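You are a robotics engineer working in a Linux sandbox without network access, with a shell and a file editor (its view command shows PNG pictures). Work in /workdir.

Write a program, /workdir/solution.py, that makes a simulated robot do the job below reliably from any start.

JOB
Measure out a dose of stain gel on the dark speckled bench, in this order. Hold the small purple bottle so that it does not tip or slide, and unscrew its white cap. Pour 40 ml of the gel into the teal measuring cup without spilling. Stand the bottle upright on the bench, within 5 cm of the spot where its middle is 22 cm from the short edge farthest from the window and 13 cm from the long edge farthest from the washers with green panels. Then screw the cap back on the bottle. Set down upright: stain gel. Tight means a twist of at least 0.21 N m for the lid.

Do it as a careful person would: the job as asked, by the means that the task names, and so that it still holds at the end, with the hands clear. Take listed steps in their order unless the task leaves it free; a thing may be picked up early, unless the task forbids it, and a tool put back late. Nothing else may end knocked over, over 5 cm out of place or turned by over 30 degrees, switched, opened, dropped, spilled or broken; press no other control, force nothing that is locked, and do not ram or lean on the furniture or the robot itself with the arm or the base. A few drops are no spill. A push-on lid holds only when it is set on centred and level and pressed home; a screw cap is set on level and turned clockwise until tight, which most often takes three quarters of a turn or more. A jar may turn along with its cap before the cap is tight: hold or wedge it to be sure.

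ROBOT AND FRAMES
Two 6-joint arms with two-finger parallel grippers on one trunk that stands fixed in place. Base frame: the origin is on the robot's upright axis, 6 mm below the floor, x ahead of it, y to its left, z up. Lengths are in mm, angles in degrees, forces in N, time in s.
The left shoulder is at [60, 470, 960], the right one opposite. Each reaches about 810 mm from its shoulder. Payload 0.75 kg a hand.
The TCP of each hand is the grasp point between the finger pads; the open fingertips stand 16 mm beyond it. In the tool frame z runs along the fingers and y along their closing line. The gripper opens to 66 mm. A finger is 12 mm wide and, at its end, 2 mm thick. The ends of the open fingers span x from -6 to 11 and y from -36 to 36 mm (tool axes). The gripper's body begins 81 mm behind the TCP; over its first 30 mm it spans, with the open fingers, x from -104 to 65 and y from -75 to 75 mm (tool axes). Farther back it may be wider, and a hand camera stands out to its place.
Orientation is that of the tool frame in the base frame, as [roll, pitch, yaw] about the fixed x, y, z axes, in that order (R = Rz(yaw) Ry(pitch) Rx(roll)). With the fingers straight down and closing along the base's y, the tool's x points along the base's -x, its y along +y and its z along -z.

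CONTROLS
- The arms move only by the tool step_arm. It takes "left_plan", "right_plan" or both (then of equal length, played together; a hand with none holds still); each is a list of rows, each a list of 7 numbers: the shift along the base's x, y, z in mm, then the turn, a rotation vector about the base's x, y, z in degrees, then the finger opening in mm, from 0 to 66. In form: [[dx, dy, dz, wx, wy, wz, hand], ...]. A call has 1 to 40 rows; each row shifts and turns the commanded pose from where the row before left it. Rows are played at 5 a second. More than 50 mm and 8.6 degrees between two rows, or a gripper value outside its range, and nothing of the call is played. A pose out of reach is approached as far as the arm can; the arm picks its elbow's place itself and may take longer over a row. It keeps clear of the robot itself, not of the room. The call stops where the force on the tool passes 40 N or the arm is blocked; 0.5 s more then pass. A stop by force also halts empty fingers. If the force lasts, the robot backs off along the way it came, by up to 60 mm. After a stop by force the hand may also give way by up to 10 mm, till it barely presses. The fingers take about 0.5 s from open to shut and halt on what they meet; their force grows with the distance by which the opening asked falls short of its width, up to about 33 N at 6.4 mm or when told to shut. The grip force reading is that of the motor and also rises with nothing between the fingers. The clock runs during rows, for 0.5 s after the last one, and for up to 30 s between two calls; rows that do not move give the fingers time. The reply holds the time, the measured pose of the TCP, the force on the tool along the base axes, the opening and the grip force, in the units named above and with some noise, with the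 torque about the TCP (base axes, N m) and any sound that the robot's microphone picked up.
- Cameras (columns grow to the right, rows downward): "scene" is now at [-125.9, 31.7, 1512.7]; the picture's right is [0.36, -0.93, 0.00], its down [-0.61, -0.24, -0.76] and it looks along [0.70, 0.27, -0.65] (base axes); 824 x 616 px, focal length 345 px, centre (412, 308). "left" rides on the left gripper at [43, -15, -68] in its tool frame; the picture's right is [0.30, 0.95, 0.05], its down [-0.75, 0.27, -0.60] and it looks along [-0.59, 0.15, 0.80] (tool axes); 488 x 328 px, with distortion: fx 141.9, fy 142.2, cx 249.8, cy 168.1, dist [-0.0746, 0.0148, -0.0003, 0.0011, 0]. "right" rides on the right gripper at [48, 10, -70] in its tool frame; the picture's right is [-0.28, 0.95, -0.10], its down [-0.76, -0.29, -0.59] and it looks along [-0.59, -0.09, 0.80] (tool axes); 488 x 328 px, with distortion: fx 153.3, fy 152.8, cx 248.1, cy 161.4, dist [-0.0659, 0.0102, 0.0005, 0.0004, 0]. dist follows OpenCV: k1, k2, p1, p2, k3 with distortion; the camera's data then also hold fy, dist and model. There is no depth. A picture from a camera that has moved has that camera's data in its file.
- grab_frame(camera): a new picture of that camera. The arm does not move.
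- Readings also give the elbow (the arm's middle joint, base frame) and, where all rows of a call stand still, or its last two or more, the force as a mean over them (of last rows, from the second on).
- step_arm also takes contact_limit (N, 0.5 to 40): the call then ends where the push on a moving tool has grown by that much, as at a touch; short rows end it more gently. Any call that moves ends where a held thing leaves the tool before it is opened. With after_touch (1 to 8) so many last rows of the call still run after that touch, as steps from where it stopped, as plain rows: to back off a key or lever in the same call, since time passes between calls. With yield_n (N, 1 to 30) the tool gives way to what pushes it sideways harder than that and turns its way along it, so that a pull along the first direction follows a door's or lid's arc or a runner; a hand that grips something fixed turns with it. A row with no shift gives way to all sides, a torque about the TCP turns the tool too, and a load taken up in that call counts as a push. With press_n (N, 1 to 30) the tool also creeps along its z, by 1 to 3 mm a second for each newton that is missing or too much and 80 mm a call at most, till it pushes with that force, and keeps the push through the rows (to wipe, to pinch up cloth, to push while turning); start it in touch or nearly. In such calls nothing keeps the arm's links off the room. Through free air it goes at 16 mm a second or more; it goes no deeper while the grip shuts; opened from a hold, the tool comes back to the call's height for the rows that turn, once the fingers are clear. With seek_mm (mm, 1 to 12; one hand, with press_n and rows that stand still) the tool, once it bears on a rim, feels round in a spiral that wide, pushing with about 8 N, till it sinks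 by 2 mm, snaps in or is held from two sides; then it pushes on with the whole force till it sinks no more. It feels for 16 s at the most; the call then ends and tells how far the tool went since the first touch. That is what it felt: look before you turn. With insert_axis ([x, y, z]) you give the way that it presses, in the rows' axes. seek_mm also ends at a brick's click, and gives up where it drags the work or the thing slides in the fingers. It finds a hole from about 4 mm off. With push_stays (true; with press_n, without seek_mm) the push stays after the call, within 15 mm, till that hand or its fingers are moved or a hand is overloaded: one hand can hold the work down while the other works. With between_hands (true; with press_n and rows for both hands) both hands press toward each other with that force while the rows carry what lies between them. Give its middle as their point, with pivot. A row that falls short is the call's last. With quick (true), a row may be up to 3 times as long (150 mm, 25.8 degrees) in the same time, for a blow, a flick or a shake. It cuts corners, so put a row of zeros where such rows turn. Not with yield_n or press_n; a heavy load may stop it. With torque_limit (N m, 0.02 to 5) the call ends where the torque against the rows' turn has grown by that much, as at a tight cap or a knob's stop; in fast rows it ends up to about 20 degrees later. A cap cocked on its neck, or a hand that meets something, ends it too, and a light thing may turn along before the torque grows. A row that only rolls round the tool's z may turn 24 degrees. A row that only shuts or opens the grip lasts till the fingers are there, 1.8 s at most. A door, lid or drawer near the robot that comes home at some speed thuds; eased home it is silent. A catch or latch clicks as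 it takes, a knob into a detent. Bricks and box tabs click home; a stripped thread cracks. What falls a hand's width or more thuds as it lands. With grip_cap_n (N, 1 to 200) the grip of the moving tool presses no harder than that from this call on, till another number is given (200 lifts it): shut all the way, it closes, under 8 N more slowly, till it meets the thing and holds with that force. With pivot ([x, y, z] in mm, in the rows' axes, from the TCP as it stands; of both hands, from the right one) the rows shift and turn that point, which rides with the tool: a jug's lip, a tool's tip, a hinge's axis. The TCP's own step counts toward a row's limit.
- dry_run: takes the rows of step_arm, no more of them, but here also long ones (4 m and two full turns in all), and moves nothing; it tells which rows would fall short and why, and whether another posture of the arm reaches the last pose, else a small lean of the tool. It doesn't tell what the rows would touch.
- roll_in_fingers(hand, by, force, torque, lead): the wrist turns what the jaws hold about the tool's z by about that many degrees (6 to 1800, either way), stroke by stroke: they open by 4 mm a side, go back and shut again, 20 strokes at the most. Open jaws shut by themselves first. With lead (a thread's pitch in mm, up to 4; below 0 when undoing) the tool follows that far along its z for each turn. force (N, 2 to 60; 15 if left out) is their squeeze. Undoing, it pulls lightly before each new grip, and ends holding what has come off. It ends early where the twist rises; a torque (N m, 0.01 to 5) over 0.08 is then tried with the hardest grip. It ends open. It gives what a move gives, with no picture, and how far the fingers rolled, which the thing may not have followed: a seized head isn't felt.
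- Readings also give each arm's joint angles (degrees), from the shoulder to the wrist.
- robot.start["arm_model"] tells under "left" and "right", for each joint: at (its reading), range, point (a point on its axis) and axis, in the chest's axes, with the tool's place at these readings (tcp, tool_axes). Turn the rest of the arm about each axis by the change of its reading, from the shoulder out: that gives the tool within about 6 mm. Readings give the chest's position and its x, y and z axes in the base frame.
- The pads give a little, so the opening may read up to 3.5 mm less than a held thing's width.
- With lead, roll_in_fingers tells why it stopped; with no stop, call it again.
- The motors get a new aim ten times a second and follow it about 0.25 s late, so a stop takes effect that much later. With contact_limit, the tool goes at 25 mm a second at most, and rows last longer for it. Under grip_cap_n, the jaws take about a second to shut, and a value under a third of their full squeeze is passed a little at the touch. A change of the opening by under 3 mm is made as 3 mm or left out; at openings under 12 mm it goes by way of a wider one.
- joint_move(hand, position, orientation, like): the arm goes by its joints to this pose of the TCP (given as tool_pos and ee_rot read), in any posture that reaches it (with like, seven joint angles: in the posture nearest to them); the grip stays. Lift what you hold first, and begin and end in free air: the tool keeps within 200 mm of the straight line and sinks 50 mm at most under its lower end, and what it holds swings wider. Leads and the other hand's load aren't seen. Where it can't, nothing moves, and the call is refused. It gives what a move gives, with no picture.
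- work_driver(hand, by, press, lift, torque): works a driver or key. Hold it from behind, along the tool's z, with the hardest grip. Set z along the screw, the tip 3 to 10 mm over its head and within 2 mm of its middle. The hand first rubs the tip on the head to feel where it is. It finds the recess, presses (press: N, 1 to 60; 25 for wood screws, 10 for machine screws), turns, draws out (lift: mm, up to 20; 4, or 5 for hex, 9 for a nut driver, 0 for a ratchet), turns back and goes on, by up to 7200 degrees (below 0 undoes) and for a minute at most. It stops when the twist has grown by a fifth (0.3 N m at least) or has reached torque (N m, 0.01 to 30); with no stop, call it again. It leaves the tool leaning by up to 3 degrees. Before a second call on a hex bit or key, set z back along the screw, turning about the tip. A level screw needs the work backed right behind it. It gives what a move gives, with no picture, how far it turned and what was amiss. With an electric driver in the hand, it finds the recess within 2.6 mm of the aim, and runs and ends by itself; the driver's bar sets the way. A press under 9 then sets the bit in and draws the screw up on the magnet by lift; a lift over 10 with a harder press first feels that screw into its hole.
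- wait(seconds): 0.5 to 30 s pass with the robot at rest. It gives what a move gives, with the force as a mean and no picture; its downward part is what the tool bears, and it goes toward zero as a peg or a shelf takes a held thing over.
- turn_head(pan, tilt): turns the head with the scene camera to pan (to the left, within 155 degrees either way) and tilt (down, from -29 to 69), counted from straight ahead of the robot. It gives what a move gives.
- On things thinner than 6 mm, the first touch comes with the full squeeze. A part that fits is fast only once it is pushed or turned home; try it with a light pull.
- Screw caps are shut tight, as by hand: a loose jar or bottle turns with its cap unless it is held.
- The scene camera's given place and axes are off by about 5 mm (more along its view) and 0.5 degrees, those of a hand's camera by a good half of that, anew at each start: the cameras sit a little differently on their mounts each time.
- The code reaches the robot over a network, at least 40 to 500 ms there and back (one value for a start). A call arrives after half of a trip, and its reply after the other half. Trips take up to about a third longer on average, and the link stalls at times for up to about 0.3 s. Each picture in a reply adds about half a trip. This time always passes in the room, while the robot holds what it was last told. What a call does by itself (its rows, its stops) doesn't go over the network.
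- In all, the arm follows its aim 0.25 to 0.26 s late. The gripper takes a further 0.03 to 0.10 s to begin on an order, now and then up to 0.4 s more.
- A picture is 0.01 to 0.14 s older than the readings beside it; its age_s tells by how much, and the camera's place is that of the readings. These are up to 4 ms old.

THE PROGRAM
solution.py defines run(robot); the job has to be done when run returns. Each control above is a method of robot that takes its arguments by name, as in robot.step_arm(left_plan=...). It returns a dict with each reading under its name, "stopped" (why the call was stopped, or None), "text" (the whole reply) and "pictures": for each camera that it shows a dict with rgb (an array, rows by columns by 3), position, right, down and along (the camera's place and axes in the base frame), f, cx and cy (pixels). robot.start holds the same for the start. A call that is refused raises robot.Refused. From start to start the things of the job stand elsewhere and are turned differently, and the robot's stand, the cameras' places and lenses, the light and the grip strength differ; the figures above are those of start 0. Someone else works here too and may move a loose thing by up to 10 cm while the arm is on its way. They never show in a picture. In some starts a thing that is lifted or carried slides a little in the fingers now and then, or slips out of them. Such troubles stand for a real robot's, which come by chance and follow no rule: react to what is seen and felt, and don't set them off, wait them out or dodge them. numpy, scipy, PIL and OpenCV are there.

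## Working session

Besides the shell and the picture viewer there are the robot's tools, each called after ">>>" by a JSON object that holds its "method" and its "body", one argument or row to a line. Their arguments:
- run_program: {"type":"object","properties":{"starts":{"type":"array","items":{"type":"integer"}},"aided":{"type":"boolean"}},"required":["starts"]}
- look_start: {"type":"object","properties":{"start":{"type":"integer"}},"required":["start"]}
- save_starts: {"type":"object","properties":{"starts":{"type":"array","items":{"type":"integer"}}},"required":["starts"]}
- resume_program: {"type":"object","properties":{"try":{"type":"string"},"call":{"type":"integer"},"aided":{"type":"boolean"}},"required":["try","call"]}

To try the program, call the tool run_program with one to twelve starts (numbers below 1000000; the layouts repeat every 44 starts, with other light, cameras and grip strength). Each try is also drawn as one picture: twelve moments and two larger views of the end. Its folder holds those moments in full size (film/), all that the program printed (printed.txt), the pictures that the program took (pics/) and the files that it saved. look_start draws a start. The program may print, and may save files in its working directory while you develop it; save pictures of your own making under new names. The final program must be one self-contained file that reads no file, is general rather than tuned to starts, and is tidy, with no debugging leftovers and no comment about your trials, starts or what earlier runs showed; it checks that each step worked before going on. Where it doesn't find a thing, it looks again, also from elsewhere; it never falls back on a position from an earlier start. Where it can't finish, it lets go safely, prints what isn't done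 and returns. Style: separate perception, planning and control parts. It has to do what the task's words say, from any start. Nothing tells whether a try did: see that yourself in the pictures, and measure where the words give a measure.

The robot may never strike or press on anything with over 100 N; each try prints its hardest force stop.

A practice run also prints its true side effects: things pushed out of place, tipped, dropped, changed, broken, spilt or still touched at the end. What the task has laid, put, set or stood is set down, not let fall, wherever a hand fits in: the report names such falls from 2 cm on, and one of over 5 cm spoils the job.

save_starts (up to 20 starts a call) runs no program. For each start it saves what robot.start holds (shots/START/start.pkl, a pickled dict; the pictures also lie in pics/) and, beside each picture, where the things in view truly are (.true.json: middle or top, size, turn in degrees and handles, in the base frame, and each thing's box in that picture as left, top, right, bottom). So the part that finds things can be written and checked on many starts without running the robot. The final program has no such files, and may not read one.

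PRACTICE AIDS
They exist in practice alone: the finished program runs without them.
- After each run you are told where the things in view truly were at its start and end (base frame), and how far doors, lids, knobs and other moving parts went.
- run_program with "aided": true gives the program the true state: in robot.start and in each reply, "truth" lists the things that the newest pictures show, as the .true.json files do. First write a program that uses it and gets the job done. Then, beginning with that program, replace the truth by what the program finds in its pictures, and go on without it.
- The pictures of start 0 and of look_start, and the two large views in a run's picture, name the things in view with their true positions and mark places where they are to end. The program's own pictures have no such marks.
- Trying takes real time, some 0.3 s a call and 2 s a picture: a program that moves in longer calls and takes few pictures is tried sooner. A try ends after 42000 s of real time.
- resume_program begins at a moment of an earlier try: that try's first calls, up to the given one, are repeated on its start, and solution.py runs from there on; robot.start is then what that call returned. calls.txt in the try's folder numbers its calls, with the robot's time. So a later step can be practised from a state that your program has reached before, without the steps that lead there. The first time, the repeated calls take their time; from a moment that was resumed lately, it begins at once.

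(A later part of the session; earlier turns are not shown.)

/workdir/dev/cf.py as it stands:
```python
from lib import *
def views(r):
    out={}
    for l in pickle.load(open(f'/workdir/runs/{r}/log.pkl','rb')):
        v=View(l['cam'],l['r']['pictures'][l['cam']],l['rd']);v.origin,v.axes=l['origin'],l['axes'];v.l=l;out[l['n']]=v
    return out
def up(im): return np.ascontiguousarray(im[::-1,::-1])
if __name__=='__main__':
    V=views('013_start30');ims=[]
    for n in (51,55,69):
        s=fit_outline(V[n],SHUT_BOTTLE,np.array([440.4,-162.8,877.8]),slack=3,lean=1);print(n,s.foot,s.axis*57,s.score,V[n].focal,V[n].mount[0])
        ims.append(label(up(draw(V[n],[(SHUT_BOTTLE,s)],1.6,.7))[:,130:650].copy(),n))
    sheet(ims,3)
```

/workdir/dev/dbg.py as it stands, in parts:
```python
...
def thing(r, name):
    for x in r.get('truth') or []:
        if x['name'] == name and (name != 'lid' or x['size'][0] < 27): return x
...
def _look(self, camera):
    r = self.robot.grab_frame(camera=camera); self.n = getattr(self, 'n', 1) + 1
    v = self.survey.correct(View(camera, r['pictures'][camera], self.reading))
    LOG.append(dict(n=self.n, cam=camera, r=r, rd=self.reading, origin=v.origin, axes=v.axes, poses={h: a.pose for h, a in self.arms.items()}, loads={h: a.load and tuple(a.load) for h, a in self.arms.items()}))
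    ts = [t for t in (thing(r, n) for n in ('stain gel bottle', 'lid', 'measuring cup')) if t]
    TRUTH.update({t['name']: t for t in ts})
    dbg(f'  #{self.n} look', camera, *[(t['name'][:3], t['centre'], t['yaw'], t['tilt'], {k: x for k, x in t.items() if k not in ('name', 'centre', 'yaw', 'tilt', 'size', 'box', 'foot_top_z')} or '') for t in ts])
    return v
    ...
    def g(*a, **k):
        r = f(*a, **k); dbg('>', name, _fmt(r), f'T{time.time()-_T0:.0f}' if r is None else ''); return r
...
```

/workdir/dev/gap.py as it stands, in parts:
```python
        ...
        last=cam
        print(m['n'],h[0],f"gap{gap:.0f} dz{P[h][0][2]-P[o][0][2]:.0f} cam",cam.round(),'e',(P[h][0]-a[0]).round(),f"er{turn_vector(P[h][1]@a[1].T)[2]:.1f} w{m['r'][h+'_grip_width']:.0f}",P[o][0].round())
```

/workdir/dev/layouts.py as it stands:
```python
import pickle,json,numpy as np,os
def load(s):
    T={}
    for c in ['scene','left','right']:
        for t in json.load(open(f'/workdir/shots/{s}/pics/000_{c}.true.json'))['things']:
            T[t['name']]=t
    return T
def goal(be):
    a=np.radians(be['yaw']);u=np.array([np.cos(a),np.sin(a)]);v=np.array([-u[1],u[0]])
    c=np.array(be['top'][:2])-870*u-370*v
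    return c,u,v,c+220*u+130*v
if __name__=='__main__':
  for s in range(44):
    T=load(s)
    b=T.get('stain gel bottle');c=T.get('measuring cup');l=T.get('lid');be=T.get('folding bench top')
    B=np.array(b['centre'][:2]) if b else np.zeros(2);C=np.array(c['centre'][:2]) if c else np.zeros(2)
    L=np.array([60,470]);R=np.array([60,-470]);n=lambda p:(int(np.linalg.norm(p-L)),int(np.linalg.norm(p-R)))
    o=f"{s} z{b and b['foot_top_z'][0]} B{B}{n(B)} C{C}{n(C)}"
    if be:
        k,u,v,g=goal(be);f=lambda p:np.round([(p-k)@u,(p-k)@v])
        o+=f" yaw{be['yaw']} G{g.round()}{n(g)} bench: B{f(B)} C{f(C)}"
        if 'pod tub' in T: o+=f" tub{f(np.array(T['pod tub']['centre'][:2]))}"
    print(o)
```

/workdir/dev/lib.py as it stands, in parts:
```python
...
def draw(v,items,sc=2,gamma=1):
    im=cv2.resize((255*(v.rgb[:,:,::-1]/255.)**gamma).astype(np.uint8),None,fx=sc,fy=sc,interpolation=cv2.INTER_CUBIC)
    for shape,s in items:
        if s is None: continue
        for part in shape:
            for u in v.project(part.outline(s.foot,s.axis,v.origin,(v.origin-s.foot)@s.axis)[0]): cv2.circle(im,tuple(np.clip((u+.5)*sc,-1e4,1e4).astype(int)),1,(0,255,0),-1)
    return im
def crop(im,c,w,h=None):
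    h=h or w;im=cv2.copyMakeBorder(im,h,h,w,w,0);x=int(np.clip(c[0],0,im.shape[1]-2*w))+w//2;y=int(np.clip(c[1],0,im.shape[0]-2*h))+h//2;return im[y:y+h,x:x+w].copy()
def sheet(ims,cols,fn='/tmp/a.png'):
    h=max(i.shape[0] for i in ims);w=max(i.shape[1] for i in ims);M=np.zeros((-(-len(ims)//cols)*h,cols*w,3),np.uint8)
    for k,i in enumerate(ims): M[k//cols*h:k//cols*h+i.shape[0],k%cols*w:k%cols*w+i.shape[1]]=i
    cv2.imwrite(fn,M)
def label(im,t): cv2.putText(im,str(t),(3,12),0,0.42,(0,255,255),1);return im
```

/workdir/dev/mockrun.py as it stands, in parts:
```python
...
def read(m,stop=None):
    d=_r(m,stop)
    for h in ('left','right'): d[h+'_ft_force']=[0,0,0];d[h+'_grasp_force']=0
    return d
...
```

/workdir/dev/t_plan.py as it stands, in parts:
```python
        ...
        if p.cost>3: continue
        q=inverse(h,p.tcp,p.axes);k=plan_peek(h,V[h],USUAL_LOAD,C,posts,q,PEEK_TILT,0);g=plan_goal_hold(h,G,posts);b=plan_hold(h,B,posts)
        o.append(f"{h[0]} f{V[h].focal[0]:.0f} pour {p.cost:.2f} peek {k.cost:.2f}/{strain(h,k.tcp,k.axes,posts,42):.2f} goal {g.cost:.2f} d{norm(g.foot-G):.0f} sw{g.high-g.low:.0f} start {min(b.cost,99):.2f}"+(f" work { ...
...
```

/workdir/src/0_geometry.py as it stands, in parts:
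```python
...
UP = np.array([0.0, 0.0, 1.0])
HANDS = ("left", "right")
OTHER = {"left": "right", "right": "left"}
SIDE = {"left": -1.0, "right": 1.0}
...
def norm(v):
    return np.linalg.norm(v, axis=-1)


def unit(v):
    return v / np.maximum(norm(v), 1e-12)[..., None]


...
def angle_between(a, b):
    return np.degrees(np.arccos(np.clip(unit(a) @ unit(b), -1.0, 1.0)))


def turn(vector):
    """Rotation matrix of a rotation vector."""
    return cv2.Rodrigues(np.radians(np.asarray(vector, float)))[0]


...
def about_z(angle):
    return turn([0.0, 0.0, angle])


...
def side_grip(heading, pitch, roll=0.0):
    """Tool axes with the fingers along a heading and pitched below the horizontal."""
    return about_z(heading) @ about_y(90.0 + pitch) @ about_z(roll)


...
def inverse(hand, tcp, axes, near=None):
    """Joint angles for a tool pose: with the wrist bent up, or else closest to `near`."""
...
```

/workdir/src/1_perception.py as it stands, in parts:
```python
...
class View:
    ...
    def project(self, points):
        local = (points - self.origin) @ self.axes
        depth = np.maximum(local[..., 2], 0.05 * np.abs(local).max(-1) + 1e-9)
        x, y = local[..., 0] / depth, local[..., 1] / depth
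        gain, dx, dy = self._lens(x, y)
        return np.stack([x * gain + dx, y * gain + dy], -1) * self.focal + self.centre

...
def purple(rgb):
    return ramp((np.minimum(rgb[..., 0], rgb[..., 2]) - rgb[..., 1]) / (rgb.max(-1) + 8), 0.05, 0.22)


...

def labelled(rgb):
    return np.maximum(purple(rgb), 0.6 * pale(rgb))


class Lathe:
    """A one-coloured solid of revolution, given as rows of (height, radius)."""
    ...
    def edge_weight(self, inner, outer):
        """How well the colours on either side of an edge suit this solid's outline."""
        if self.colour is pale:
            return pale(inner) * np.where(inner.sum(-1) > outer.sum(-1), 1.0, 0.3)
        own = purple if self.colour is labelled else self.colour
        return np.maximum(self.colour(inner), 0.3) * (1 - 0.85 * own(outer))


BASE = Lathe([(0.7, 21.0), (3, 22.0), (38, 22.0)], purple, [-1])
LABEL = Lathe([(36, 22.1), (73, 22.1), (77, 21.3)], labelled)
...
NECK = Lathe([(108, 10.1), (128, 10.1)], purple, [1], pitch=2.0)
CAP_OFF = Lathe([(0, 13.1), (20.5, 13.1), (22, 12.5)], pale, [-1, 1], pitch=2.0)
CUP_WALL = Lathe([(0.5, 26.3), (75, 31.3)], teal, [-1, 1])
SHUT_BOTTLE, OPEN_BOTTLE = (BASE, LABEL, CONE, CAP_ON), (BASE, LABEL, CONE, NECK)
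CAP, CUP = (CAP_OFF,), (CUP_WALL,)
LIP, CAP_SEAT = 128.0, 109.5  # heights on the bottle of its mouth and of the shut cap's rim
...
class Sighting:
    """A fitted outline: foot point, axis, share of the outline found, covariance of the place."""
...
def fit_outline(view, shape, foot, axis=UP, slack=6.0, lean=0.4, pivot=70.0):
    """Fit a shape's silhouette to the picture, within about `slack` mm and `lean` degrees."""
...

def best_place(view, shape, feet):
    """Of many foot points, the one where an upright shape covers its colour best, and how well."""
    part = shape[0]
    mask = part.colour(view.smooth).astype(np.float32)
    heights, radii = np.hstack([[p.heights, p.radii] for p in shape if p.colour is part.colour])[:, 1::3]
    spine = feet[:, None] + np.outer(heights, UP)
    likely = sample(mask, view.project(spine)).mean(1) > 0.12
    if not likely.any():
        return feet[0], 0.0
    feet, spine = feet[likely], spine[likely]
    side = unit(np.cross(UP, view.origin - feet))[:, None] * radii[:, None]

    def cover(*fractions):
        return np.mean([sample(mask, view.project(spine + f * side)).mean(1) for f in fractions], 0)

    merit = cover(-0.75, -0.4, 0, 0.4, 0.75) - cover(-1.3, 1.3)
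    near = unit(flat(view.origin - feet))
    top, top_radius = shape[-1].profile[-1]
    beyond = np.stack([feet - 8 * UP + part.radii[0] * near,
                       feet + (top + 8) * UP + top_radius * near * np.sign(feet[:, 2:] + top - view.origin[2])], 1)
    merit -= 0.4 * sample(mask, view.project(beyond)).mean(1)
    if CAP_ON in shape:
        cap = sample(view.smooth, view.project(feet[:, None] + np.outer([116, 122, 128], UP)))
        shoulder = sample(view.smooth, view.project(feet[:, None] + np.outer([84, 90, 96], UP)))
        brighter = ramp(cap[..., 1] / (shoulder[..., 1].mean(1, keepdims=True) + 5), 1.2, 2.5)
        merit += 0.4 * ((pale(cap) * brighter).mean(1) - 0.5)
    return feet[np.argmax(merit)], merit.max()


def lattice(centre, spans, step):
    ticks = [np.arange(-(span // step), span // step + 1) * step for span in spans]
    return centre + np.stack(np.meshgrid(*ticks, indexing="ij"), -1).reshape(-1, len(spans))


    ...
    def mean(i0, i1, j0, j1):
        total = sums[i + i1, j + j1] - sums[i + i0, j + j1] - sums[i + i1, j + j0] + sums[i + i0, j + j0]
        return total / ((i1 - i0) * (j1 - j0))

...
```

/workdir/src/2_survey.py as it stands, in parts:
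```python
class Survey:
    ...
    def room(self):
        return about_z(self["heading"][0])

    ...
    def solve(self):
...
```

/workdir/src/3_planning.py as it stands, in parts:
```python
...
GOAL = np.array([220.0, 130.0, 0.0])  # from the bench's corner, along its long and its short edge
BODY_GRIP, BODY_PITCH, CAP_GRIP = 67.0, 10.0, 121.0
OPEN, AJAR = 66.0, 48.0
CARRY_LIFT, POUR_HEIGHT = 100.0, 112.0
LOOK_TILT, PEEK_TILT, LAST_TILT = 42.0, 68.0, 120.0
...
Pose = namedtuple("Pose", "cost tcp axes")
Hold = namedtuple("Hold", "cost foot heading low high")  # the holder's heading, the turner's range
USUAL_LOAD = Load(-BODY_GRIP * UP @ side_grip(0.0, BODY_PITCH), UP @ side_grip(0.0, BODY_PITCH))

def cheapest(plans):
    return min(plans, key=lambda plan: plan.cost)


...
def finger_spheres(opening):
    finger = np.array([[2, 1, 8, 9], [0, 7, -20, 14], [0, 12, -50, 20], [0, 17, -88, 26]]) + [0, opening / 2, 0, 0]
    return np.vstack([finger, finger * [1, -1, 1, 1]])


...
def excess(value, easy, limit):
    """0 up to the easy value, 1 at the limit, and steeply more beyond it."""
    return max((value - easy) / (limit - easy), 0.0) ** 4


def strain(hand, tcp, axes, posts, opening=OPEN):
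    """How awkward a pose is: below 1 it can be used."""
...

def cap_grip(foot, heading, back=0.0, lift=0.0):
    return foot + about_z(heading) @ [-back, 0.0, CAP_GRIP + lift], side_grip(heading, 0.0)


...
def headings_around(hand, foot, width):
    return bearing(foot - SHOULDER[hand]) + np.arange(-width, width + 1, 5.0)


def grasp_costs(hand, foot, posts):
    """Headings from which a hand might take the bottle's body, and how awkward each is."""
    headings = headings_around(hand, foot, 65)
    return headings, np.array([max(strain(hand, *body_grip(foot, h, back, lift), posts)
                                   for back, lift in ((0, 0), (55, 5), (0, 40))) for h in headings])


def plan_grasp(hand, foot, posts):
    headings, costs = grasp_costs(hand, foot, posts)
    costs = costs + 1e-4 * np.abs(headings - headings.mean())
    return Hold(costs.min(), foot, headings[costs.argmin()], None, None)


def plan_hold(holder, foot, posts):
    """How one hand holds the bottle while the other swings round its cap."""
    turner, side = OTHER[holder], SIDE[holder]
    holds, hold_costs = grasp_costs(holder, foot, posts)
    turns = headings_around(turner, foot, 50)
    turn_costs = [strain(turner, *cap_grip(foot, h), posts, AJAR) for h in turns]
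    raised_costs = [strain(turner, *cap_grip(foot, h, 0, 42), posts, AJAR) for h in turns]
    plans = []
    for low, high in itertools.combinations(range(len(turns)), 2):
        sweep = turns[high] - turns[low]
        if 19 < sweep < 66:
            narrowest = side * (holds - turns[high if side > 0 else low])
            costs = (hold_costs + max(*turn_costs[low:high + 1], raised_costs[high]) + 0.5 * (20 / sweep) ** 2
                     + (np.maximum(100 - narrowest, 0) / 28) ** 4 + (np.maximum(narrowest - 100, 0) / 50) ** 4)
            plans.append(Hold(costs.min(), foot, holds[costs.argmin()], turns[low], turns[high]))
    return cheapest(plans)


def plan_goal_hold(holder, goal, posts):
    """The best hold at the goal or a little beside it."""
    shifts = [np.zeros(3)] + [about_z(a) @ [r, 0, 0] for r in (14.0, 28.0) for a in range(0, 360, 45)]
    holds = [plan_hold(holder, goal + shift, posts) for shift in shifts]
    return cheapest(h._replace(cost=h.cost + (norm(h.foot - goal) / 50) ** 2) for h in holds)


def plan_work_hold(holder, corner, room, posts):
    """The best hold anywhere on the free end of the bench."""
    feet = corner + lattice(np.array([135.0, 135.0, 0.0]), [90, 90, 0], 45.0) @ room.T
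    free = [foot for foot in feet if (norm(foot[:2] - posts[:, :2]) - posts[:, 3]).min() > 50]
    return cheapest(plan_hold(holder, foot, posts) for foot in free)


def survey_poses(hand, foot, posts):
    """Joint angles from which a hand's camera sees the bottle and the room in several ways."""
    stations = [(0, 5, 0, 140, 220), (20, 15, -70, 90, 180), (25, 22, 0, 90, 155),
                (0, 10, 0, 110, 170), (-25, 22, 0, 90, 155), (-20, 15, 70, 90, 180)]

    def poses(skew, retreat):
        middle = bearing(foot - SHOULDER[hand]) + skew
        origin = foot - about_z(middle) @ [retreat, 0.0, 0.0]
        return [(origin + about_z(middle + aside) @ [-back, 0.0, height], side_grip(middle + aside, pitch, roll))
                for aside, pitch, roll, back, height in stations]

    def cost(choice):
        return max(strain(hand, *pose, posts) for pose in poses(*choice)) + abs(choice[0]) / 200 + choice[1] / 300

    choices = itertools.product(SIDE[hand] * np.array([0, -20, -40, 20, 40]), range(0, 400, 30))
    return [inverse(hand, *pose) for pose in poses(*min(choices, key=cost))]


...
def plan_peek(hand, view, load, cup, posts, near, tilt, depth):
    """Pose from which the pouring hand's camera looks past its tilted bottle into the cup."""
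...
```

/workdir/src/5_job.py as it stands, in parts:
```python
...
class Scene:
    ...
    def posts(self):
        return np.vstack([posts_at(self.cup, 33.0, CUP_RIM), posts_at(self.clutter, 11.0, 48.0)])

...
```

```bash
cd /workdir && python - <<'EOF'
p='src/3_planning.py';s=open(p).read()
def rep(a,b):
    global s
    assert s.count(a)==1,(a,s.count(a));s=s.replace(a,b)
rep("67.0, 10.0, 121.0","65.0, 10.0, 124.0")
rep("OPEN, AJAR = 66.0, 48.0","OPEN, AJAR = 66.0, 46.0")
rep("""    finger = np.array([[2, 1, 8, 9], [0, 7, -20, 14], [0, 12, -50, 20], [0, 17, -88, 26]]) + [0, opening / 2, 0, 0]
""","""    finger = np.array([[2, 1, 8, 9], [4, 5, -20, 15], [20, 10, -48, 16], [-5, 12, -52, 17], [0, 17, -88, 26]])
    finger = finger + [0, opening / 2, 0, 0]
""")
rep('''def cap_grip(foot, heading, back=0.0, lift=0.0):
    return foot + about_z(heading) @ [-back, 0.0, CAP_GRIP + lift], side_grip(heading, 0.0)
''','''def cap_grip(foot, heading, back=0.0, lift=0.0):
    return foot + about_z(heading) @ [-back, 0.0, CAP_GRIP + lift], side_grip(heading, 0.0)
''')
rep('''Hold = namedtuple("Hold", "cost foot heading low high")  # the holder's heading, the turner's range
''','''Grasp = namedtuple("Grasp", "cost foot heading")
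Hold = namedtuple("Hold", "cost foot heading low high outer")  # a grasp with the other hand's headings
''')
rep("return Hold(costs.min(), foot, headings[costs.argmin()], None, None)","return Grasp(costs.min(), foot, headings[costs.argmin()])")
a=s.index("def plan_hold(");b=s.index("def survey_poses")
s=s[:a]+'''def plan_hold(holder, foot, posts):
    """How one hand holds the bottle while the other swings round its cap, well clear of the first."""
    turner, side = OTHER[holder], SIDE[holder]
    holds, hold_costs = grasp_costs(holder, foot, posts)
    turns = headings_around(turner, foot, 50)
    turn_costs = [strain(turner, *cap_grip(foot, h), posts, AJAR) for h in turns]
    raised_costs = [strain(turner, *cap_grip(foot, h, 0, 42), posts, AJAR) for h in turns]
    plans = []
    for low, high in itertools.combinations(range(len(turns)), 2):
        sweep = turns[high] - turns[low]
        if SHORT_STROKE - 1 < sweep < 66:
            inner, outer = (high, low) if side > 0 else (low, high)
            apart = side * (holds - turns[inner])
            costs = (hold_costs + max(*turn_costs[low:high + 1], raised_costs[outer]) + 0.5 * (20 / sweep) ** 2
                     + ((120 - apart) / np.where(apart < 120, 26, 60)) ** 4)
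            plans.append(Hold(costs.min(), foot, holds[costs.argmin()], turns[low], turns[high], turns[outer]))
    return cheapest(plans)


def crowding(foot, posts):
    return excess((norm(foot[:2] - posts[:, :2]) - posts[:, 3]).min(), 60, 32)


def plan_at_goal(planner, hand, goal, posts):
    """The best grasp or hold at the goal or a little beside it."""
    feet = [goal] + [goal + about_z(a) @ [r, 0, 0] for r in (16.0, 32.0) for a in range(0, 360, 30)]
    plans = [planner(hand, foot, posts) for foot in feet]
    return min(plans, key=lambda plan: plan.cost + crowding(plan.foot, posts) + (norm(plan.foot - goal) / 45) ** 2)


def free_places(corner, room, posts):
    """Points all over the free end of the bench."""
    feet = corner + lattice(np.array([135.0, 135.0, 0.0]), [90, 90, 0], 45.0) @ room.T
    return [foot for foot in feet if crowding(foot, posts) < 0.02]


def plan_hold_aloft(holder, height, posts):
    """The best hold in the air, between the arms."""
    return cheapest(plan_hold(holder, foot, posts) for foot in lattice([400.0, 0.0, height], [60, 60, 0], 60.0))


def plan_lay_down(hand, places, posts):
    """A pose that brings the held cap down to the bench."""
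    poses = [(place + 20 * UP, side_grip(heading, 42.0))
             for place in places for heading in headings_around(hand, place, 50)]
    return cheapest(Pose(max(strain(hand, tcp + lift * UP, axes, posts, AJAR) for lift in (0, 40)), tcp, axes)
                    for tcp, axes in poses)


'''+s[b:]
rep("CARRY_LIFT, POUR_HEIGHT","SHORT_STROKE = 20.0\nCARRY_LIFT, POUR_HEIGHT")
open(p,'w').write(s)
p='dev/t_plan.py';s=open(p).read()
a=s.index("        q=inverse(h,p.tcp")
s=s[:a]+'''        q=inverse(h,p.tcp,p.axes);k=plan_peek(h,V[h],USUAL_LOAD,C,posts,q,PEEK_TILT,0);g=plan_at_goal(plan_hold,h,G,posts);b=plan_hold(h,B,posts)
        gap=lambda g:min(abs(g.heading-g.low),abs(g.heading-g.high))
        o.append((2*p.cost+min(g.cost,3),f"{h[0]} x{V[h].mount[0][0]:.0f} pour {p.cost:.1f} peek {k.cost:.1f} goal {min(g.cost,99):.1f} d{norm(g.foot-G):.0f} sw{g.high-g.low:.0f} g{gap(g):.0f} start {min(b.cost,99):.1f}"+(f" work {min(99,cheapest(plan_hold(h,f,posts) for f in free_places(corner,room,posts)).cost):.1f}" if b.cost>.6 else '')))
    print(s,min(o)[1] if o else None,flush=True)
'''
open(p,'w').write(s)
EOF
cd dev; export OMP_NUM_THREADS=1 OPENBLAS_NUM_THREADS=1; nproc; (python t_plan.py $(seq 0 21) > /tmp/p1 &  python t_plan.py $(seq 22 43) > /tmp/p2; wait); cat /tmp/p1 /tmp/p2
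```

```text
1
0 r x49 pour 0.2 peek 0.8 goal 0.2 d0 sw40 g120 start 0.0
1 r x54 pour 0.2 peek 0.7 goal 0.1 d0 sw45 g111 start 0.0
2 r x52 pour 0.1 peek 0.6 goal 0.0 d0 sw65 g120 start 1.4 work 0.0
3 r x48 pour 0.1 peek 0.5 goal 0.1 d0 sw55 g117 start 0.0
4 l x47 pour 0.2 peek 0.8 goal 0.1 d0 sw55 g112 start 0.1
5 r x54 pour 0.1 peek 0.5 goal 0.2 d0 sw40 g117 start 0.1
6 l x46 pour 0.2 peek 0.6 goal 0.1 d0 sw60 g115 start 0.2
7 l x52 pour 0.2 peek 0.8 goal 0.2 d0 sw40 g111 start 0.0
8 r x45 pour 0.1 peek 0.6 goal 0.0 d0 sw65 g121 start 0.0
9 r x52 pour 0.1 peek 0.5 goal 0.1 d0 sw55 g111 start 0.0
10 l x50 pour 0.3 peek 0.6 goal 0.0 d0 sw65 g119 start 6.1 work 0.0
11 r x52 pour 0.1 peek 0.6 goal 99.0 d32 sw20 g111 start 99.0 work 2.7
12 l x53 pour 0.1 peek 0.6 goal 0.1 d0 sw60 g115 start 0.2
13 r x48 pour 0.1 peek 0.5 goal 2.4 d32 sw20 g97 start 9.4 work 0.0
14 r x52 pour 0.2 peek 0.8 goal 0.1 d0 sw50 g114 start 0.0
15 r x50 pour 0.1 peek 0.5 goal 0.2 d16 sw35 g116 start 0.0
16 l x47 pour 0.3 peek 0.6 goal 0.2 d0 sw40 g113 start 3.1 work 0.0
17 l x52 pour 0.2 peek 0.8 goal 0.1 d16 sw45 g112 start 0.1
18 l x43 pour 0.3 peek 0.5 goal 0.1 d0 sw50 g112 start 0.7 work 0.0
19 r x55 pour 0.1 peek 0.4 goal 0.1 d0 sw50 g116 start 0.0
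20 r x53 pour 0.1 peek 0.6 goal 0.4 d32 sw30 g106 start 0.0
21 r x52 pour 0.1 peek 0.6 goal 0.2 d16 sw35 g121 start 1.3 work 0.0
22 l x54 pour 0.3 peek 0.5 goal 0.1 d0 sw50 g116 start 0.2
23 r x52 pour 0.1 peek 0.5 goal 7.6 d32 sw20 g113 start 0.3
24 l x49 pour 0.1 peek 0.5 goal 0.1 d0 sw45 g114 start 0.1
25 r x54 pour 0.1 peek 0.5 goal 0.1 d0 sw65 g116 start 0.0
26 r x50 pour 0.1 peek 0.5 goal 0.0 d0 sw65 g115 start 0.0
27 r x53 pour 0.1 peek 0.5 goal 0.0 d0 sw65 g118 start 0.1
28 r x49 pour 0.1 peek 0.5 goal 0.5 d16 sw35 g120 start 0.0
29 r x52 pour 0.2 peek 0.8 goal 0.3 d0 sw35 g119 start 14.5 work 0.0
30 r x55 pour 0.2 peek 1.0 goal 0.7 d16 sw30 g123 start 0.2
31 r x52 pour 0.1 peek 0.5 goal 0.0 d0 sw65 g120 start 0.0
32 l x52 pour 0.1 peek 0.5 goal 0.1 d0 sw60 g116 start 0.2
33 r x52 pour 0.1 peek 0.4 goal 0.4 d16 sw30 g107 start 9.7 work 0.0
34 l x48 pour 0.2 peek 0.8 goal 0.1 d0 sw50 g113 start 4.3 work 0.0
35 l x45 pour 0.1 peek 0.5 goal 0.6 d16 sw25 g104 start 0.1
36 l x55 pour 0.1 peek 0.5 goal 0.2 d16 sw40 g108 start 0.1
37 r x57 pour 0.2 peek 0.5 goal 0.2 d0 sw40 g109 start 0.1
38 l x54 pour 0.1 peek 0.6 goal 0.1 d0 sw45 g110 start 0.1
39 r x51 pour 0.1 peek 0.5 goal 99.0 d32 sw20 g111 start 99.0 work 14.9
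40 l x49 pour 0.1 peek 0.7 goal 0.1 d0 sw55 g112 start 0.0
41 r x53 pour 0.1 peek 0.4 goal 59.6 d32 sw20 g114 start 99.0 work 0.4
42 r x55 pour 0.1 peek 0.4 goal 1.4 d32 sw30 g122 start 9.3 work 0.0
43 l x49 pour 0.3 peek 0.8 goal 0.2 d16 sw35 g112 start 0.0
```

```bash
cd /workdir && python - <<'EOF'
p='src/1_perception.py';s=open(p).read()
s=s.replace('''def best_place(''','''def track(view, shape, foot, axis, pivot):
    """Fit a shape near its expected pose; it counts as having slid only where that fits clearly better."""
    steady = fit_outline(view, shape, foot, axis, 4.0, 0.6, pivot)
    slid = fit_outline(view, shape, foot, axis, 7.0, 7.0, pivot)
    slid = fit_outline(view, shape, slid.foot, slid.axis, 3.0, 4.0, pivot)
    return slid if slid.score > steady.score + 0.06 else steady


def best_place(''')
open(p,'w').write(s)
p='src/3_planning.py';s=open(p).read()
s=s.replace('''    return max((value - easy) / (limit - easy), 0.0) ** 4
''','''    share = np.maximum((value - easy) / (limit - easy), 0.0)
    return share ** 4 + 20 * np.maximum(share - 1, 0.0)
''').replace("+ ((120 - apart) / np.where(apart < 120, 26, 60)) ** 4)","+ excess(apart, 120, 92) + excess(apart, 120, 180))")
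open(p,'w').write(s)
EOF
cd dev; cat > t_track.py <<'EOF'
from cf import *
for r in sys.argv[1:]:
    for n,v in views(r).items():
        l=v.l
        if v.name=='scene' or not l['loads'][v.name]: continue
        p,R=l['poses'][v.name];f,a=l['loads'][v.name];f,a=p+R@f,R@a;w=l['rd'][v.name+'_grip_width'];cap=w<30
        b,c=thing(l['r'],'stain gel bottle'),thing(l['r'],'lid')
        shape=CAP if cap else SHUT_BOTTLE if b and c and norm(np.subtract(b['centre'],c['centre']))<62 else OPEN_BOTTLE;piv=11 if cap else 67
        s=track(v,shape,f,a,piv);o=[]
        lean=lambda ax:np.degrees(np.arctan2(ax@R[:,2],-ax@R[:,0]))
        for d,t in (([8,0,0],0),([0,0,6],0),([0,0,0],10),([-5,0,3],-10)):
            a2=turn(t*R[:,1])@s.axis;s2=track(v,shape,s.foot+piv*(s.axis-a2)+R@d,a2,piv);o.append(f"{norm(s2.foot+piv*s2.axis-s.foot-piv*s.axis):.0f}/{lean(s2.axis)-lean(s.axis):.0f}")
        print(n,'cap' if cap else 'bot',f"{s.score:.2f} lean {lean(s.axis):.0f} (was {lean(a):.0f}) tilt {angle_between(s.axis,UP):.0f} true {(c if cap else b or {}).get('tilt')}",*o)
EOF
python t_track.py 013_start10 013_start13 | paste - -
```

```text
45 bot 0.42 lean -11 (was -10) tilt 0 true 1 0/-0 0/-0 0/-0 0/-0	153 cap 0.52 lean -1 (was -1) tilt 0 true 1 1/-0 0/0 0/10 1/1
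165 bot 0.45 lean -10 (was -10) tilt 43 true 43 1/-0 1/0 1/0 1/0	172 bot 0.47 lean -9 (was -10) tilt 69 true 68 2/-0 0/0 0/0 0/0
179 bot 0.46 lean -9 (was -9) tilt 69 true 68 2/-1 0/0 0/0 0/0	186 bot 0.45 lean -9 (was -9) tilt 69 true 68 2/-1 0/0 0/-0 0/0
193 bot 0.44 lean -9 (was -9) tilt 69 true 68 2/-0 0/0 0/-0 0/0	196 bot 0.41 lean -9 (was -9) tilt 1 true 1 3/-1 0/-0 0/-0 0/-0
212 cap 0.47 lean 0 (was 0) tilt 0 true 0 7/5 6/5 7/6 4/-10	214 bot 0.37 lean -9 (was -9) tilt 1 true 0 1/-1 3/0 0/-0 3/1
215 cap 0.48 lean -12 (was -1) tilt 11 true 6 0/-0 0/-0 1/10 1/-10	217 bot 0.39 lean -9 (was -9) tilt 1 true 0 1/-0 1/0 2/-1 1/0
218 cap 0.49 lean -1 (was -1) tilt 0 true 6 0/-0 0/-0 1/-4 2/-10	220 bot 0.40 lean -9 (was -9) tilt 0 true 0 0/0 2/0 2/-1 2/0
221 cap 0.49 lean -1 (was -1) tilt 0 true 6 0/-0 0/-0 1/-5 2/-10	223 bot 0.39 lean -9 (was -9) tilt 0 true 0 0/-0 2/0 3/-2 2/0
224 cap 0.42 lean -1 (was -1) tilt 0 true 6 0/-0 0/-0 1/10 0/-10	226 bot 0.38 lean -9 (was -9) tilt 1 true 0 1/-1 3/0 1/0 3/0
227 cap 0.39 lean -1 (was -1) tilt 0 true 6 21/-9 2/-0 1/10 2/-10	229 bot 0.36 lean -9 (was -9) tilt 1 true 0 1/-1 3/0 0/0 3/0
230 cap 0.41 lean -1 (was -1) tilt 0 true 6 17/3 0/-0 1/10 0/-10	232 bot 0.37 lean -9 (was -9) tilt 1 true 0 1/-1 1/-1 1/-1 4/1
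233 cap 0.42 lean -1 (was -1) tilt 0 true 6 22/-6 0/-0 0/-3 1/-10	235 bot 0.34 lean -10 (was -9) tilt 1 true 0 0/0 0/-0 8/9 5/2
236 cap 0.40 lean -1 (was -1) tilt 0 true 6 11/0 0/-0 2/10 1/-10	301 bot 0.43 lean -9 (was -9) tilt 1 true 2 0/0 1/0 1/1 4/1
318 bot 0.09 lean -9 (was -9) tilt 7 true 0 8/0 1/0 3/10 5/-10	325 bot 0.17 lean -9 (was -9) tilt 132 true 0 10/5 1/0 12/13 7/-10
47 bot 0.45 lean -12 (was -11) tilt 1 true 1 0/-0 0/-0 0/-0 0/-0	157 cap 0.38 lean 0 (was 0) tilt 1 true 1 0/0 0/0 1/10 0/-10
170 bot 0.52 lean -10 (was -10) tilt 42 true 42 0/-0 0/-0 0/-0 0/-0	177 bot 0.53 lean -10 (was -10) tilt 67 true 68 0/-0 0/-0 0/-0 0/-0
184 bot 0.52 lean -10 (was -10) tilt 68 true 68 0/-0 0/-0 0/-0 0/-0	191 bot 0.52 lean -11 (was -10) tilt 67 true 68 0/-0 0/-0 0/-0 0/-0
198 bot 0.51 lean -10 (was -10) tilt 67 true 68 1/-0 0/-0 0/-0 0/-0	201 bot 0.56 lean -10 (was -10) tilt 0 true 0 0/-0 0/-0 0/-0 0/-0
221 cap 0.47 lean -0 (was -0) tilt 0 true 2 0/0 13/-0 1/10 7/-10	224 bot 0.50 lean -10 (was -10) tilt 0 true 0 0/-0 0/-0 0/-0 0/-0
225 cap 0.49 lean 1 (was 1) tilt 0 true 1 8/-0 12/-0 11/10 9/-10	227 bot 0.49 lean -10 (was -10) tilt 0 true 0 0/-0 0/-0 0/-0 0/-0
228 cap 0.41 lean 1 (was 1) tilt 1 true 1 0/-0 1/-0 0/0 1/-10	230 bot 0.48 lean -10 (was -10) tilt 0 true 0 0/-0 0/-0 0/-0 0/-0
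231 cap 0.36 lean 2 (was 1) tilt 10 true 1 8/0 6/-0 10/10 2/-10	233 bot 0.48 lean -10 (was -10) tilt 0 true 0 0/-0 0/0 0/0 0/-0
234 cap 0.36 lean 1 (was 1) tilt 10 true 1 6/-0 10/-10 8/10 6/-10	236 bot 0.48 lean -10 (was -10) tilt 0 true 0 0/-0 0/-0 0/-0 0/-0
237 cap 0.38 lean 1 (was 1) tilt 0 true 1 10/4 13/6 11/10 15/-10	253 bot 0.43 lean -11 (was -10) tilt 1 true 0 1/-0 0/-0 0/-0 0/-0
270 bot 0.13 lean -9 (was -10) tilt 7 true 0 8/-0 8/0 7/10 3/-10	277 bot 0.10 lean -10 (was -10) tilt 133 true 0 12/1 0/0 16/2 9/-13
```

```bash
cd /workdir/dev && cat > t_capv.py <<'EOF'
from cf import *
ims=[]
for r,ns in (('013_start10',(153,212,215,214,224,223)),('013_start13',(157,221,225,224,231,230))):
    V=views(r)
    for n in ns:
        v=V[n];l=v.l;h=[h for h in HANDS if l['rd'][h+'_grip_width']<30][0];p,R=l['poses'][h];f,a=l['loads'][h];s=Sighting(p+R@f,R@a,0,0)
        print(n,f,a*57,end=';')
        c=(v.project(p)+.5)*3
        ims.append(label(up(crop(draw(v,[(CAP,s)] if n%2 else [],3,.7),c,250)),f'{n} {v.name[0]}'))
sheet(ims,6)
EOF
python t_capv.py
```

```text
153 [11.5  0.   0. ] [-57.    0.1  -1. ];212 [12.1  1.6 -4. ] [-57.   -0.1   0.1];215 [12.9  0.9 -4.7] [-56.7   5.2  -1.1];214 [12.9  0.9 -4.7] [-56.7   5.2  -1.1];224 [12.9  0.9 -4.7] [-56.7   5.2  -1.1];223 [12.9  0.9 -4.7] [-56.7   5.2  -1.1];157 [11.5  0.   0. ] [-57.   -0.3   0.1];221 [10.3 -0.2 -3.5] [-57.    1.7  -0.3];225 [11.4 -0.1 -4.5] [-57.   -0.1   1.1];224 [11.4 -0.1 -4.5] [-57.   -0.1   1.1];231 [11.4 -0.1 -4.5] [-57.   -0.1   1.1];230 [11.4 -0.1 -4.5] [-57.   -0.1   1.1];
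```

View /tmp/a.png

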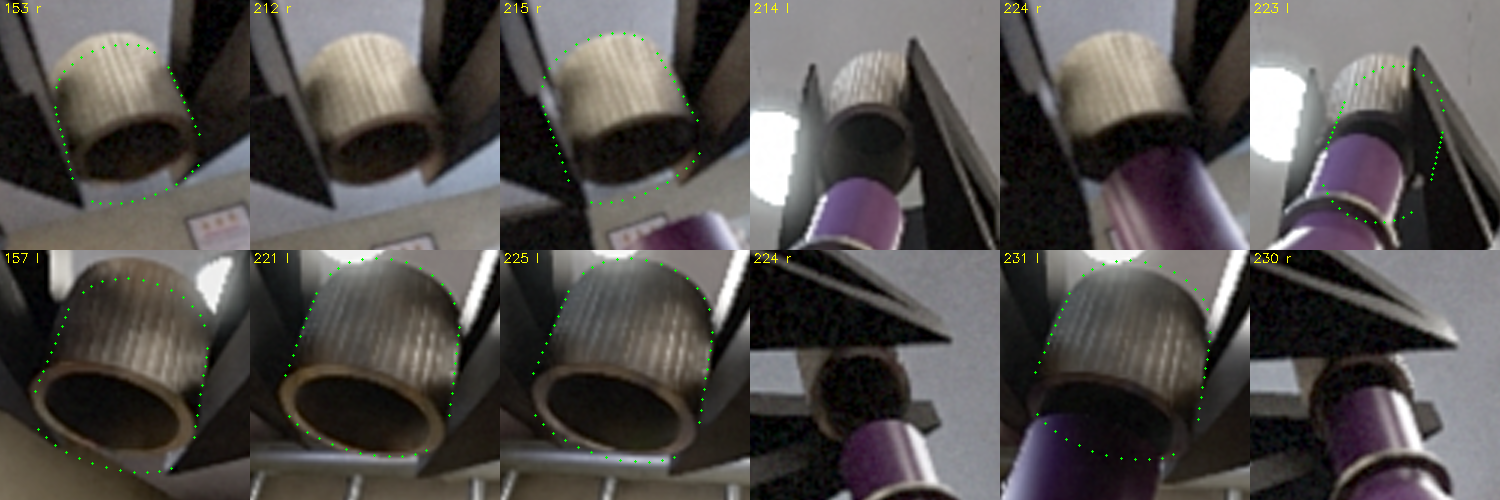

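```bash
cd /workdir && python - <<'EOF'
p='src/1_perception.py';s=open(p).read()
s=s.replace('''BASE = Lathe(''','''class Rim:
    """A circular edge round the foot point, as the open side of the cap shows it."""

    def __init__(self, radius):
        self.radius = radius

    def outline(self, foot, axis, eye, level):
        side = unit(np.cross(axis, eye - foot))
        angles = np.radians(np.arange(0, 360, 12))
        out = np.outer(np.cos(angles), np.cross(side, axis)) + np.outer(np.sin(angles), side)
        points = foot + self.radius * out
        normals = unit(np.cross(np.cross(axis, out), points - eye))
        return points, normals * np.sign((normals * out).sum(1))[:, None]

    @staticmethod
    def edge_weight(inner, outer):
        return np.where(inner.sum(-1) < outer.sum(-1), 1.0, 0.5) * (1 - np.maximum(purple(inner), purple(outer)))


BASE = Lathe(''')
s=s.replace("CAP_OFF = Lathe([(0, 13.1), (20.5, 13.1), (22, 12.5)], pale, [-1, 1], pitch=2.0)","CAP_OFF = Lathe([(0, 13.1), (20.5, 13.1), (22, 12.5)], shaded, [1], pitch=2.0)")
s=s.replace("CAP, CUP = (CAP_OFF,), (CUP_WALL,)","CAP, CUP = (CAP_OFF, Rim(13.1), Rim(11.0)), (CUP_WALL,)")
s=s.replace('''def labelled(rgb):''','''def shaded(rgb):
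    return 1 - purple(rgb)


def labelled(rgb):''')
s=s.replace("        own = purple if self.colour is labelled else self.colour\n","        own = teal if self.colour is teal else purple\n")
open(p,'w').write(s)
EOF
cd dev; cat > t_cap.py <<'EOF'
from cf import *
import lib
data=[]
for r in ('013_start10','013_start13'):
    for n,v in views(r).items():
        l=v.l;t=[h for h in HANDS if l['rd'][h+'_grip_width']<30 and l['loads'][h]]
        if v.name=='scene' or not t or n>240: continue
        data.append((r,n,v,t[0]))
own=[d for d in data if d[2].name==d[3] and d[1] in (153,212,215,218,157,221,225)]
for ro,ri,H in itertools.product((13.1,),(10.4,10.8,11.2),(21,22,23)):
    S=(Lathe([(0,13.1),(H-1.5,13.1),(H,12.5)],shaded,[1],2.),Rim(ro),Rim(ri));o=[];sc=[]
    for r,n,v,h in own:
        p,R=v.l['poses'][h];s=fit_outline(v,S,p+R@[11,0,0],-R[:,0],4,.6,11);sc.append(s.score);o.append((s.foot-p)@R)
    o=np.array(o);print(ro,ri,H,f'{np.mean(sc):.3f}',o[:5].mean(0),o[:5].std(0),o[5:].mean(0),o[5:].std(0))
ims=[]
for r,n,v,h in own[1:7]:
    p,R=v.l['poses'][h];s=fit_outline(v,CAP,p+R@[11,0,0],-R[:,0],4,.6,11);ims.append(label(up(crop(draw(v,[(CAP,s)],3,.7),(v.project(p)+.5)*3,250)),f'{n} {s.score:.2f}'))
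sheet(ims,6)
EOF
python t_cap.py
```

```text
13.1 10.4 21 0.518 [ 9.3  0.6 -2.1] [0.7 0.2 0.5] [11.1 -0.2 -4.6] [0.2 0.1 0.2]
13.1 10.4 22 0.532 [ 8.9  0.4 -1.1] [1.  0.2 0.8] [10.8 -0.1 -3.9] [0.3 0.1 0.2]
13.1 10.4 23 0.508 [ 7.5 -0.3  0.9] [1.1 0.4 1.1] [10.5 -0.  -3.3] [0.4 0.1 0.2]
13.1 10.8 21 0.521 [ 9.   0.6 -1.8] [0.5 0.3 0.3] [10.8 -0.1 -4. ] [0.2 0.1 0. ]
13.1 10.8 22 0.538 [ 8.3  0.2 -0.5] [0.8 0.3 0.7] [10.5 -0.1 -3.4] [0.2 0.1 0.1]
13.1 10.8 23 0.517 [ 7.1 -0.5  1.3] [0.6 0.3 0.5] [10.2  0.  -2.8] [0.4 0.1 0.2]
13.1 11.2 21 0.507 [ 8.6  0.6 -1.5] [0.4 0.3 0.2] [10.5 -0.1 -3.7] [0.2 0.2 0.1]
13.1 11.2 22 0.514 [ 7.9  0.1 -0.2] [0.7 0.4 0.7] [10.2 -0.  -3. ] [0.3 0.2 0.1]
13.1 11.2 23 0.506 [ 6.7 -0.6  1.7] [0.5 0.4 0.4] [ 9.9  0.1 -2.3] [0.3 0.1 0.1]
```

View /tmp/a.png

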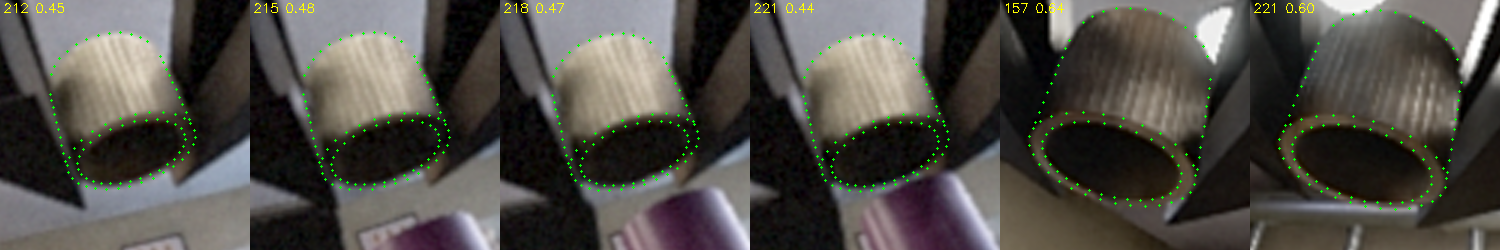

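```bash
cd /workdir && sed -i 's/Rim(11.0)/Rim(10.7)/' src/1_perception.py; cd dev; cat > t_cap2.py <<'EOF'
from cf import *
for r,n0,ns in (('013_start10',212,range(214,236,3)),('013_start13',221,range(224,237,3))):
    V=views(r);v=V[n0];T=v.name;H=OTHER[T];p,R=v.l['poses'][T];s=track(v,CAP,p+R@[11,0,0],-R[:,0],11);f,a=(s.foot-p)@R,unit(s.axis@R*[1,0,1]);o=[]
    lean=lambda ax:np.degrees(np.arctan2(ax@R[:,2],-ax@R[:,0]))
    for d,t in (([7,0,0],0),([0,0,6],0),([0,0,0],10),([-5,0,3],-10),([0,0,0],20)):
        a2=turn(t*R[:,1])@s.axis;s2=track(v,CAP,s.foot+11*(s.axis-a2)+R@d,a2,11);o.append(f"{norm(s2.foot+11*s2.axis-s.foot-11*s.axis):.0f}/{lean(s2.axis)-lean(s.axis):.0f}")
    print(f,a*57,*o)
    for n in ns:
        I,t,o=0,0,[]
        for v in (V[n],V[n+1]):
            l=v.l;p,R=l['poses'][T];ph,Rh=l['poses'][H];fh,ah=l['loads'][H]
            neck=fit_outline(v,OPEN_BOTTLE,ph+Rh@fh,Rh@ah,4,1,LIP);cap=fit_outline(v,CAP,p+R@f,R@a,1 if v.name==T else 4,.6,0);sg=unit(cap.foot-v.origin)
            W=np.linalg.inv(4*(neck.spread+cap.spread)+4*np.outer(sg,sg));d=cap.foot-neck.foot-LIP*neck.axis;I,t=I+W,t+W@d;o.append(f'{d} {neck.score:.2f} {cap.score:.2f}')
        print(n,*o,'=>',np.linalg.solve(I,t),'true',np.subtract(thing(l['r'],'lid')['centre'],thing(l['r'],'stain gel bottle')['centre'])-[0,0,75],'kin',p+R@f-ph-Rh@(fh+LIP*ah))
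EOF
python t_cap2.py | sed 's/  */ /g'
```

```text
[ 8.1 0.7 -0.6] [-57. 0. -0.4] 0/-0 0/-0 1/-0 2/-10 1/-0
214 [ 4.3 -1.8 27.2] 0.38 0.38 [ 1.7 1.5 19. ] 0.43 0.48 => [ 2.2 2.4 19.5] true [ 3. 3. 20.] kin [ 1.4 3.3 23.5]
217 [ 1.2 0.4 13.6] 0.39 0.32 [-1.9 -0.8 14.2] 0.45 0.45 => [-0.1 0.9 14.2] true [-1. 0. 15.] kin [-2.2 1.6 18.7]
220 [ 0.1 -2. 13.6] 0.39 0.37 [-1.1 -0.8 10.8] 0.41 0.43 => [-0.7 -0.4 11. ] true [ 0. 0. 11.] kin [-1.2 1.1 15.7]
223 [-1. -1.6 6.2] 0.38 0.29 [-1.1 -1.2 5.2] 0.44 0.39 => [-1.2 -1.1 5.3] true [0. 0. 6.] kin [-1.5 0.6 9.5]
226 [-2.3 -1. 4.1] 0.37 0.25 [-1.5 -3.2 2.2] 0.32 0.39 => [-1.6 -1.3 3.8] true [ 0. -2. 3.] kin [-1.5 -1. 7.1]
229 [-4.2 2.5 -1. ] 0.36 0.24 [-0.9 -5.9 -0. ] 0.31 0.41 => [-1.5 -1.5 3.4] true [-1. -2. 1.] kin [-2.1 -1.1 4.9]
232 [-1.7 -1.5 5.4] 0.37 0.24 [-1.1 -2.7 1. ] 0.30 0.39 => [-1.2 -0.4 3. ] true [ 1. -2. 1.] kin [-1.5 -0.6 4.9]
235 [-0.9 0.2 2.3] 0.34 0.24 [ 0.4 0.1 -2.8] 0.36 0.36 => [-0.4 1.6 -1.1] true [ 2. 0. -2.] kin [-0.1 1.3 2.1]
[10.9 -0.1 -3.6] [-57. -0. -0.3] 0/-0 0/-0 0/-0 0/-0 2/19
224 [ 1.6 0.8 25.9] 0.49 0.48 [-0.8 -0. 22.3] 0.55 0.64 => [-1. 0.4 22.1] true [-1. 0. 22.] kin [-0.5 -1.6 21.6]
227 [ 2.5 0.1 16.7] 0.49 0.44 [ 0.9 -2.4 14. ] 0.44 0.61 => [-0.3 -0.2 12.7] true [ 0. -1. 13.] kin [ 0.3 -2.6 12.7]
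230 [-1.4 -0.6 4.7] 0.48 0.33 [-0.5 -0.7 5.7] 0.44 0.48 => [-0.6 -0.6 5.7] true [-1. 0. 5.] kin [-0.6 -2.1 6.8]
233 [-0.9 1.1 3.2] 0.48 0.33 [-0.2 0.7 5.7] 0.49 0.50 => [-0.2 1.2 5. ] true [0. 1. 5.] kin [-0.1 -1. 5.2]
236 [0.7 0.6 8.7] 0.48 0.39 [-0.7 0. 7.2] 0.49 0.51 => [-0.9 0.4 6.8] true [-1. 0. 7.] kin [-0.8 -1.8 6.6]
```

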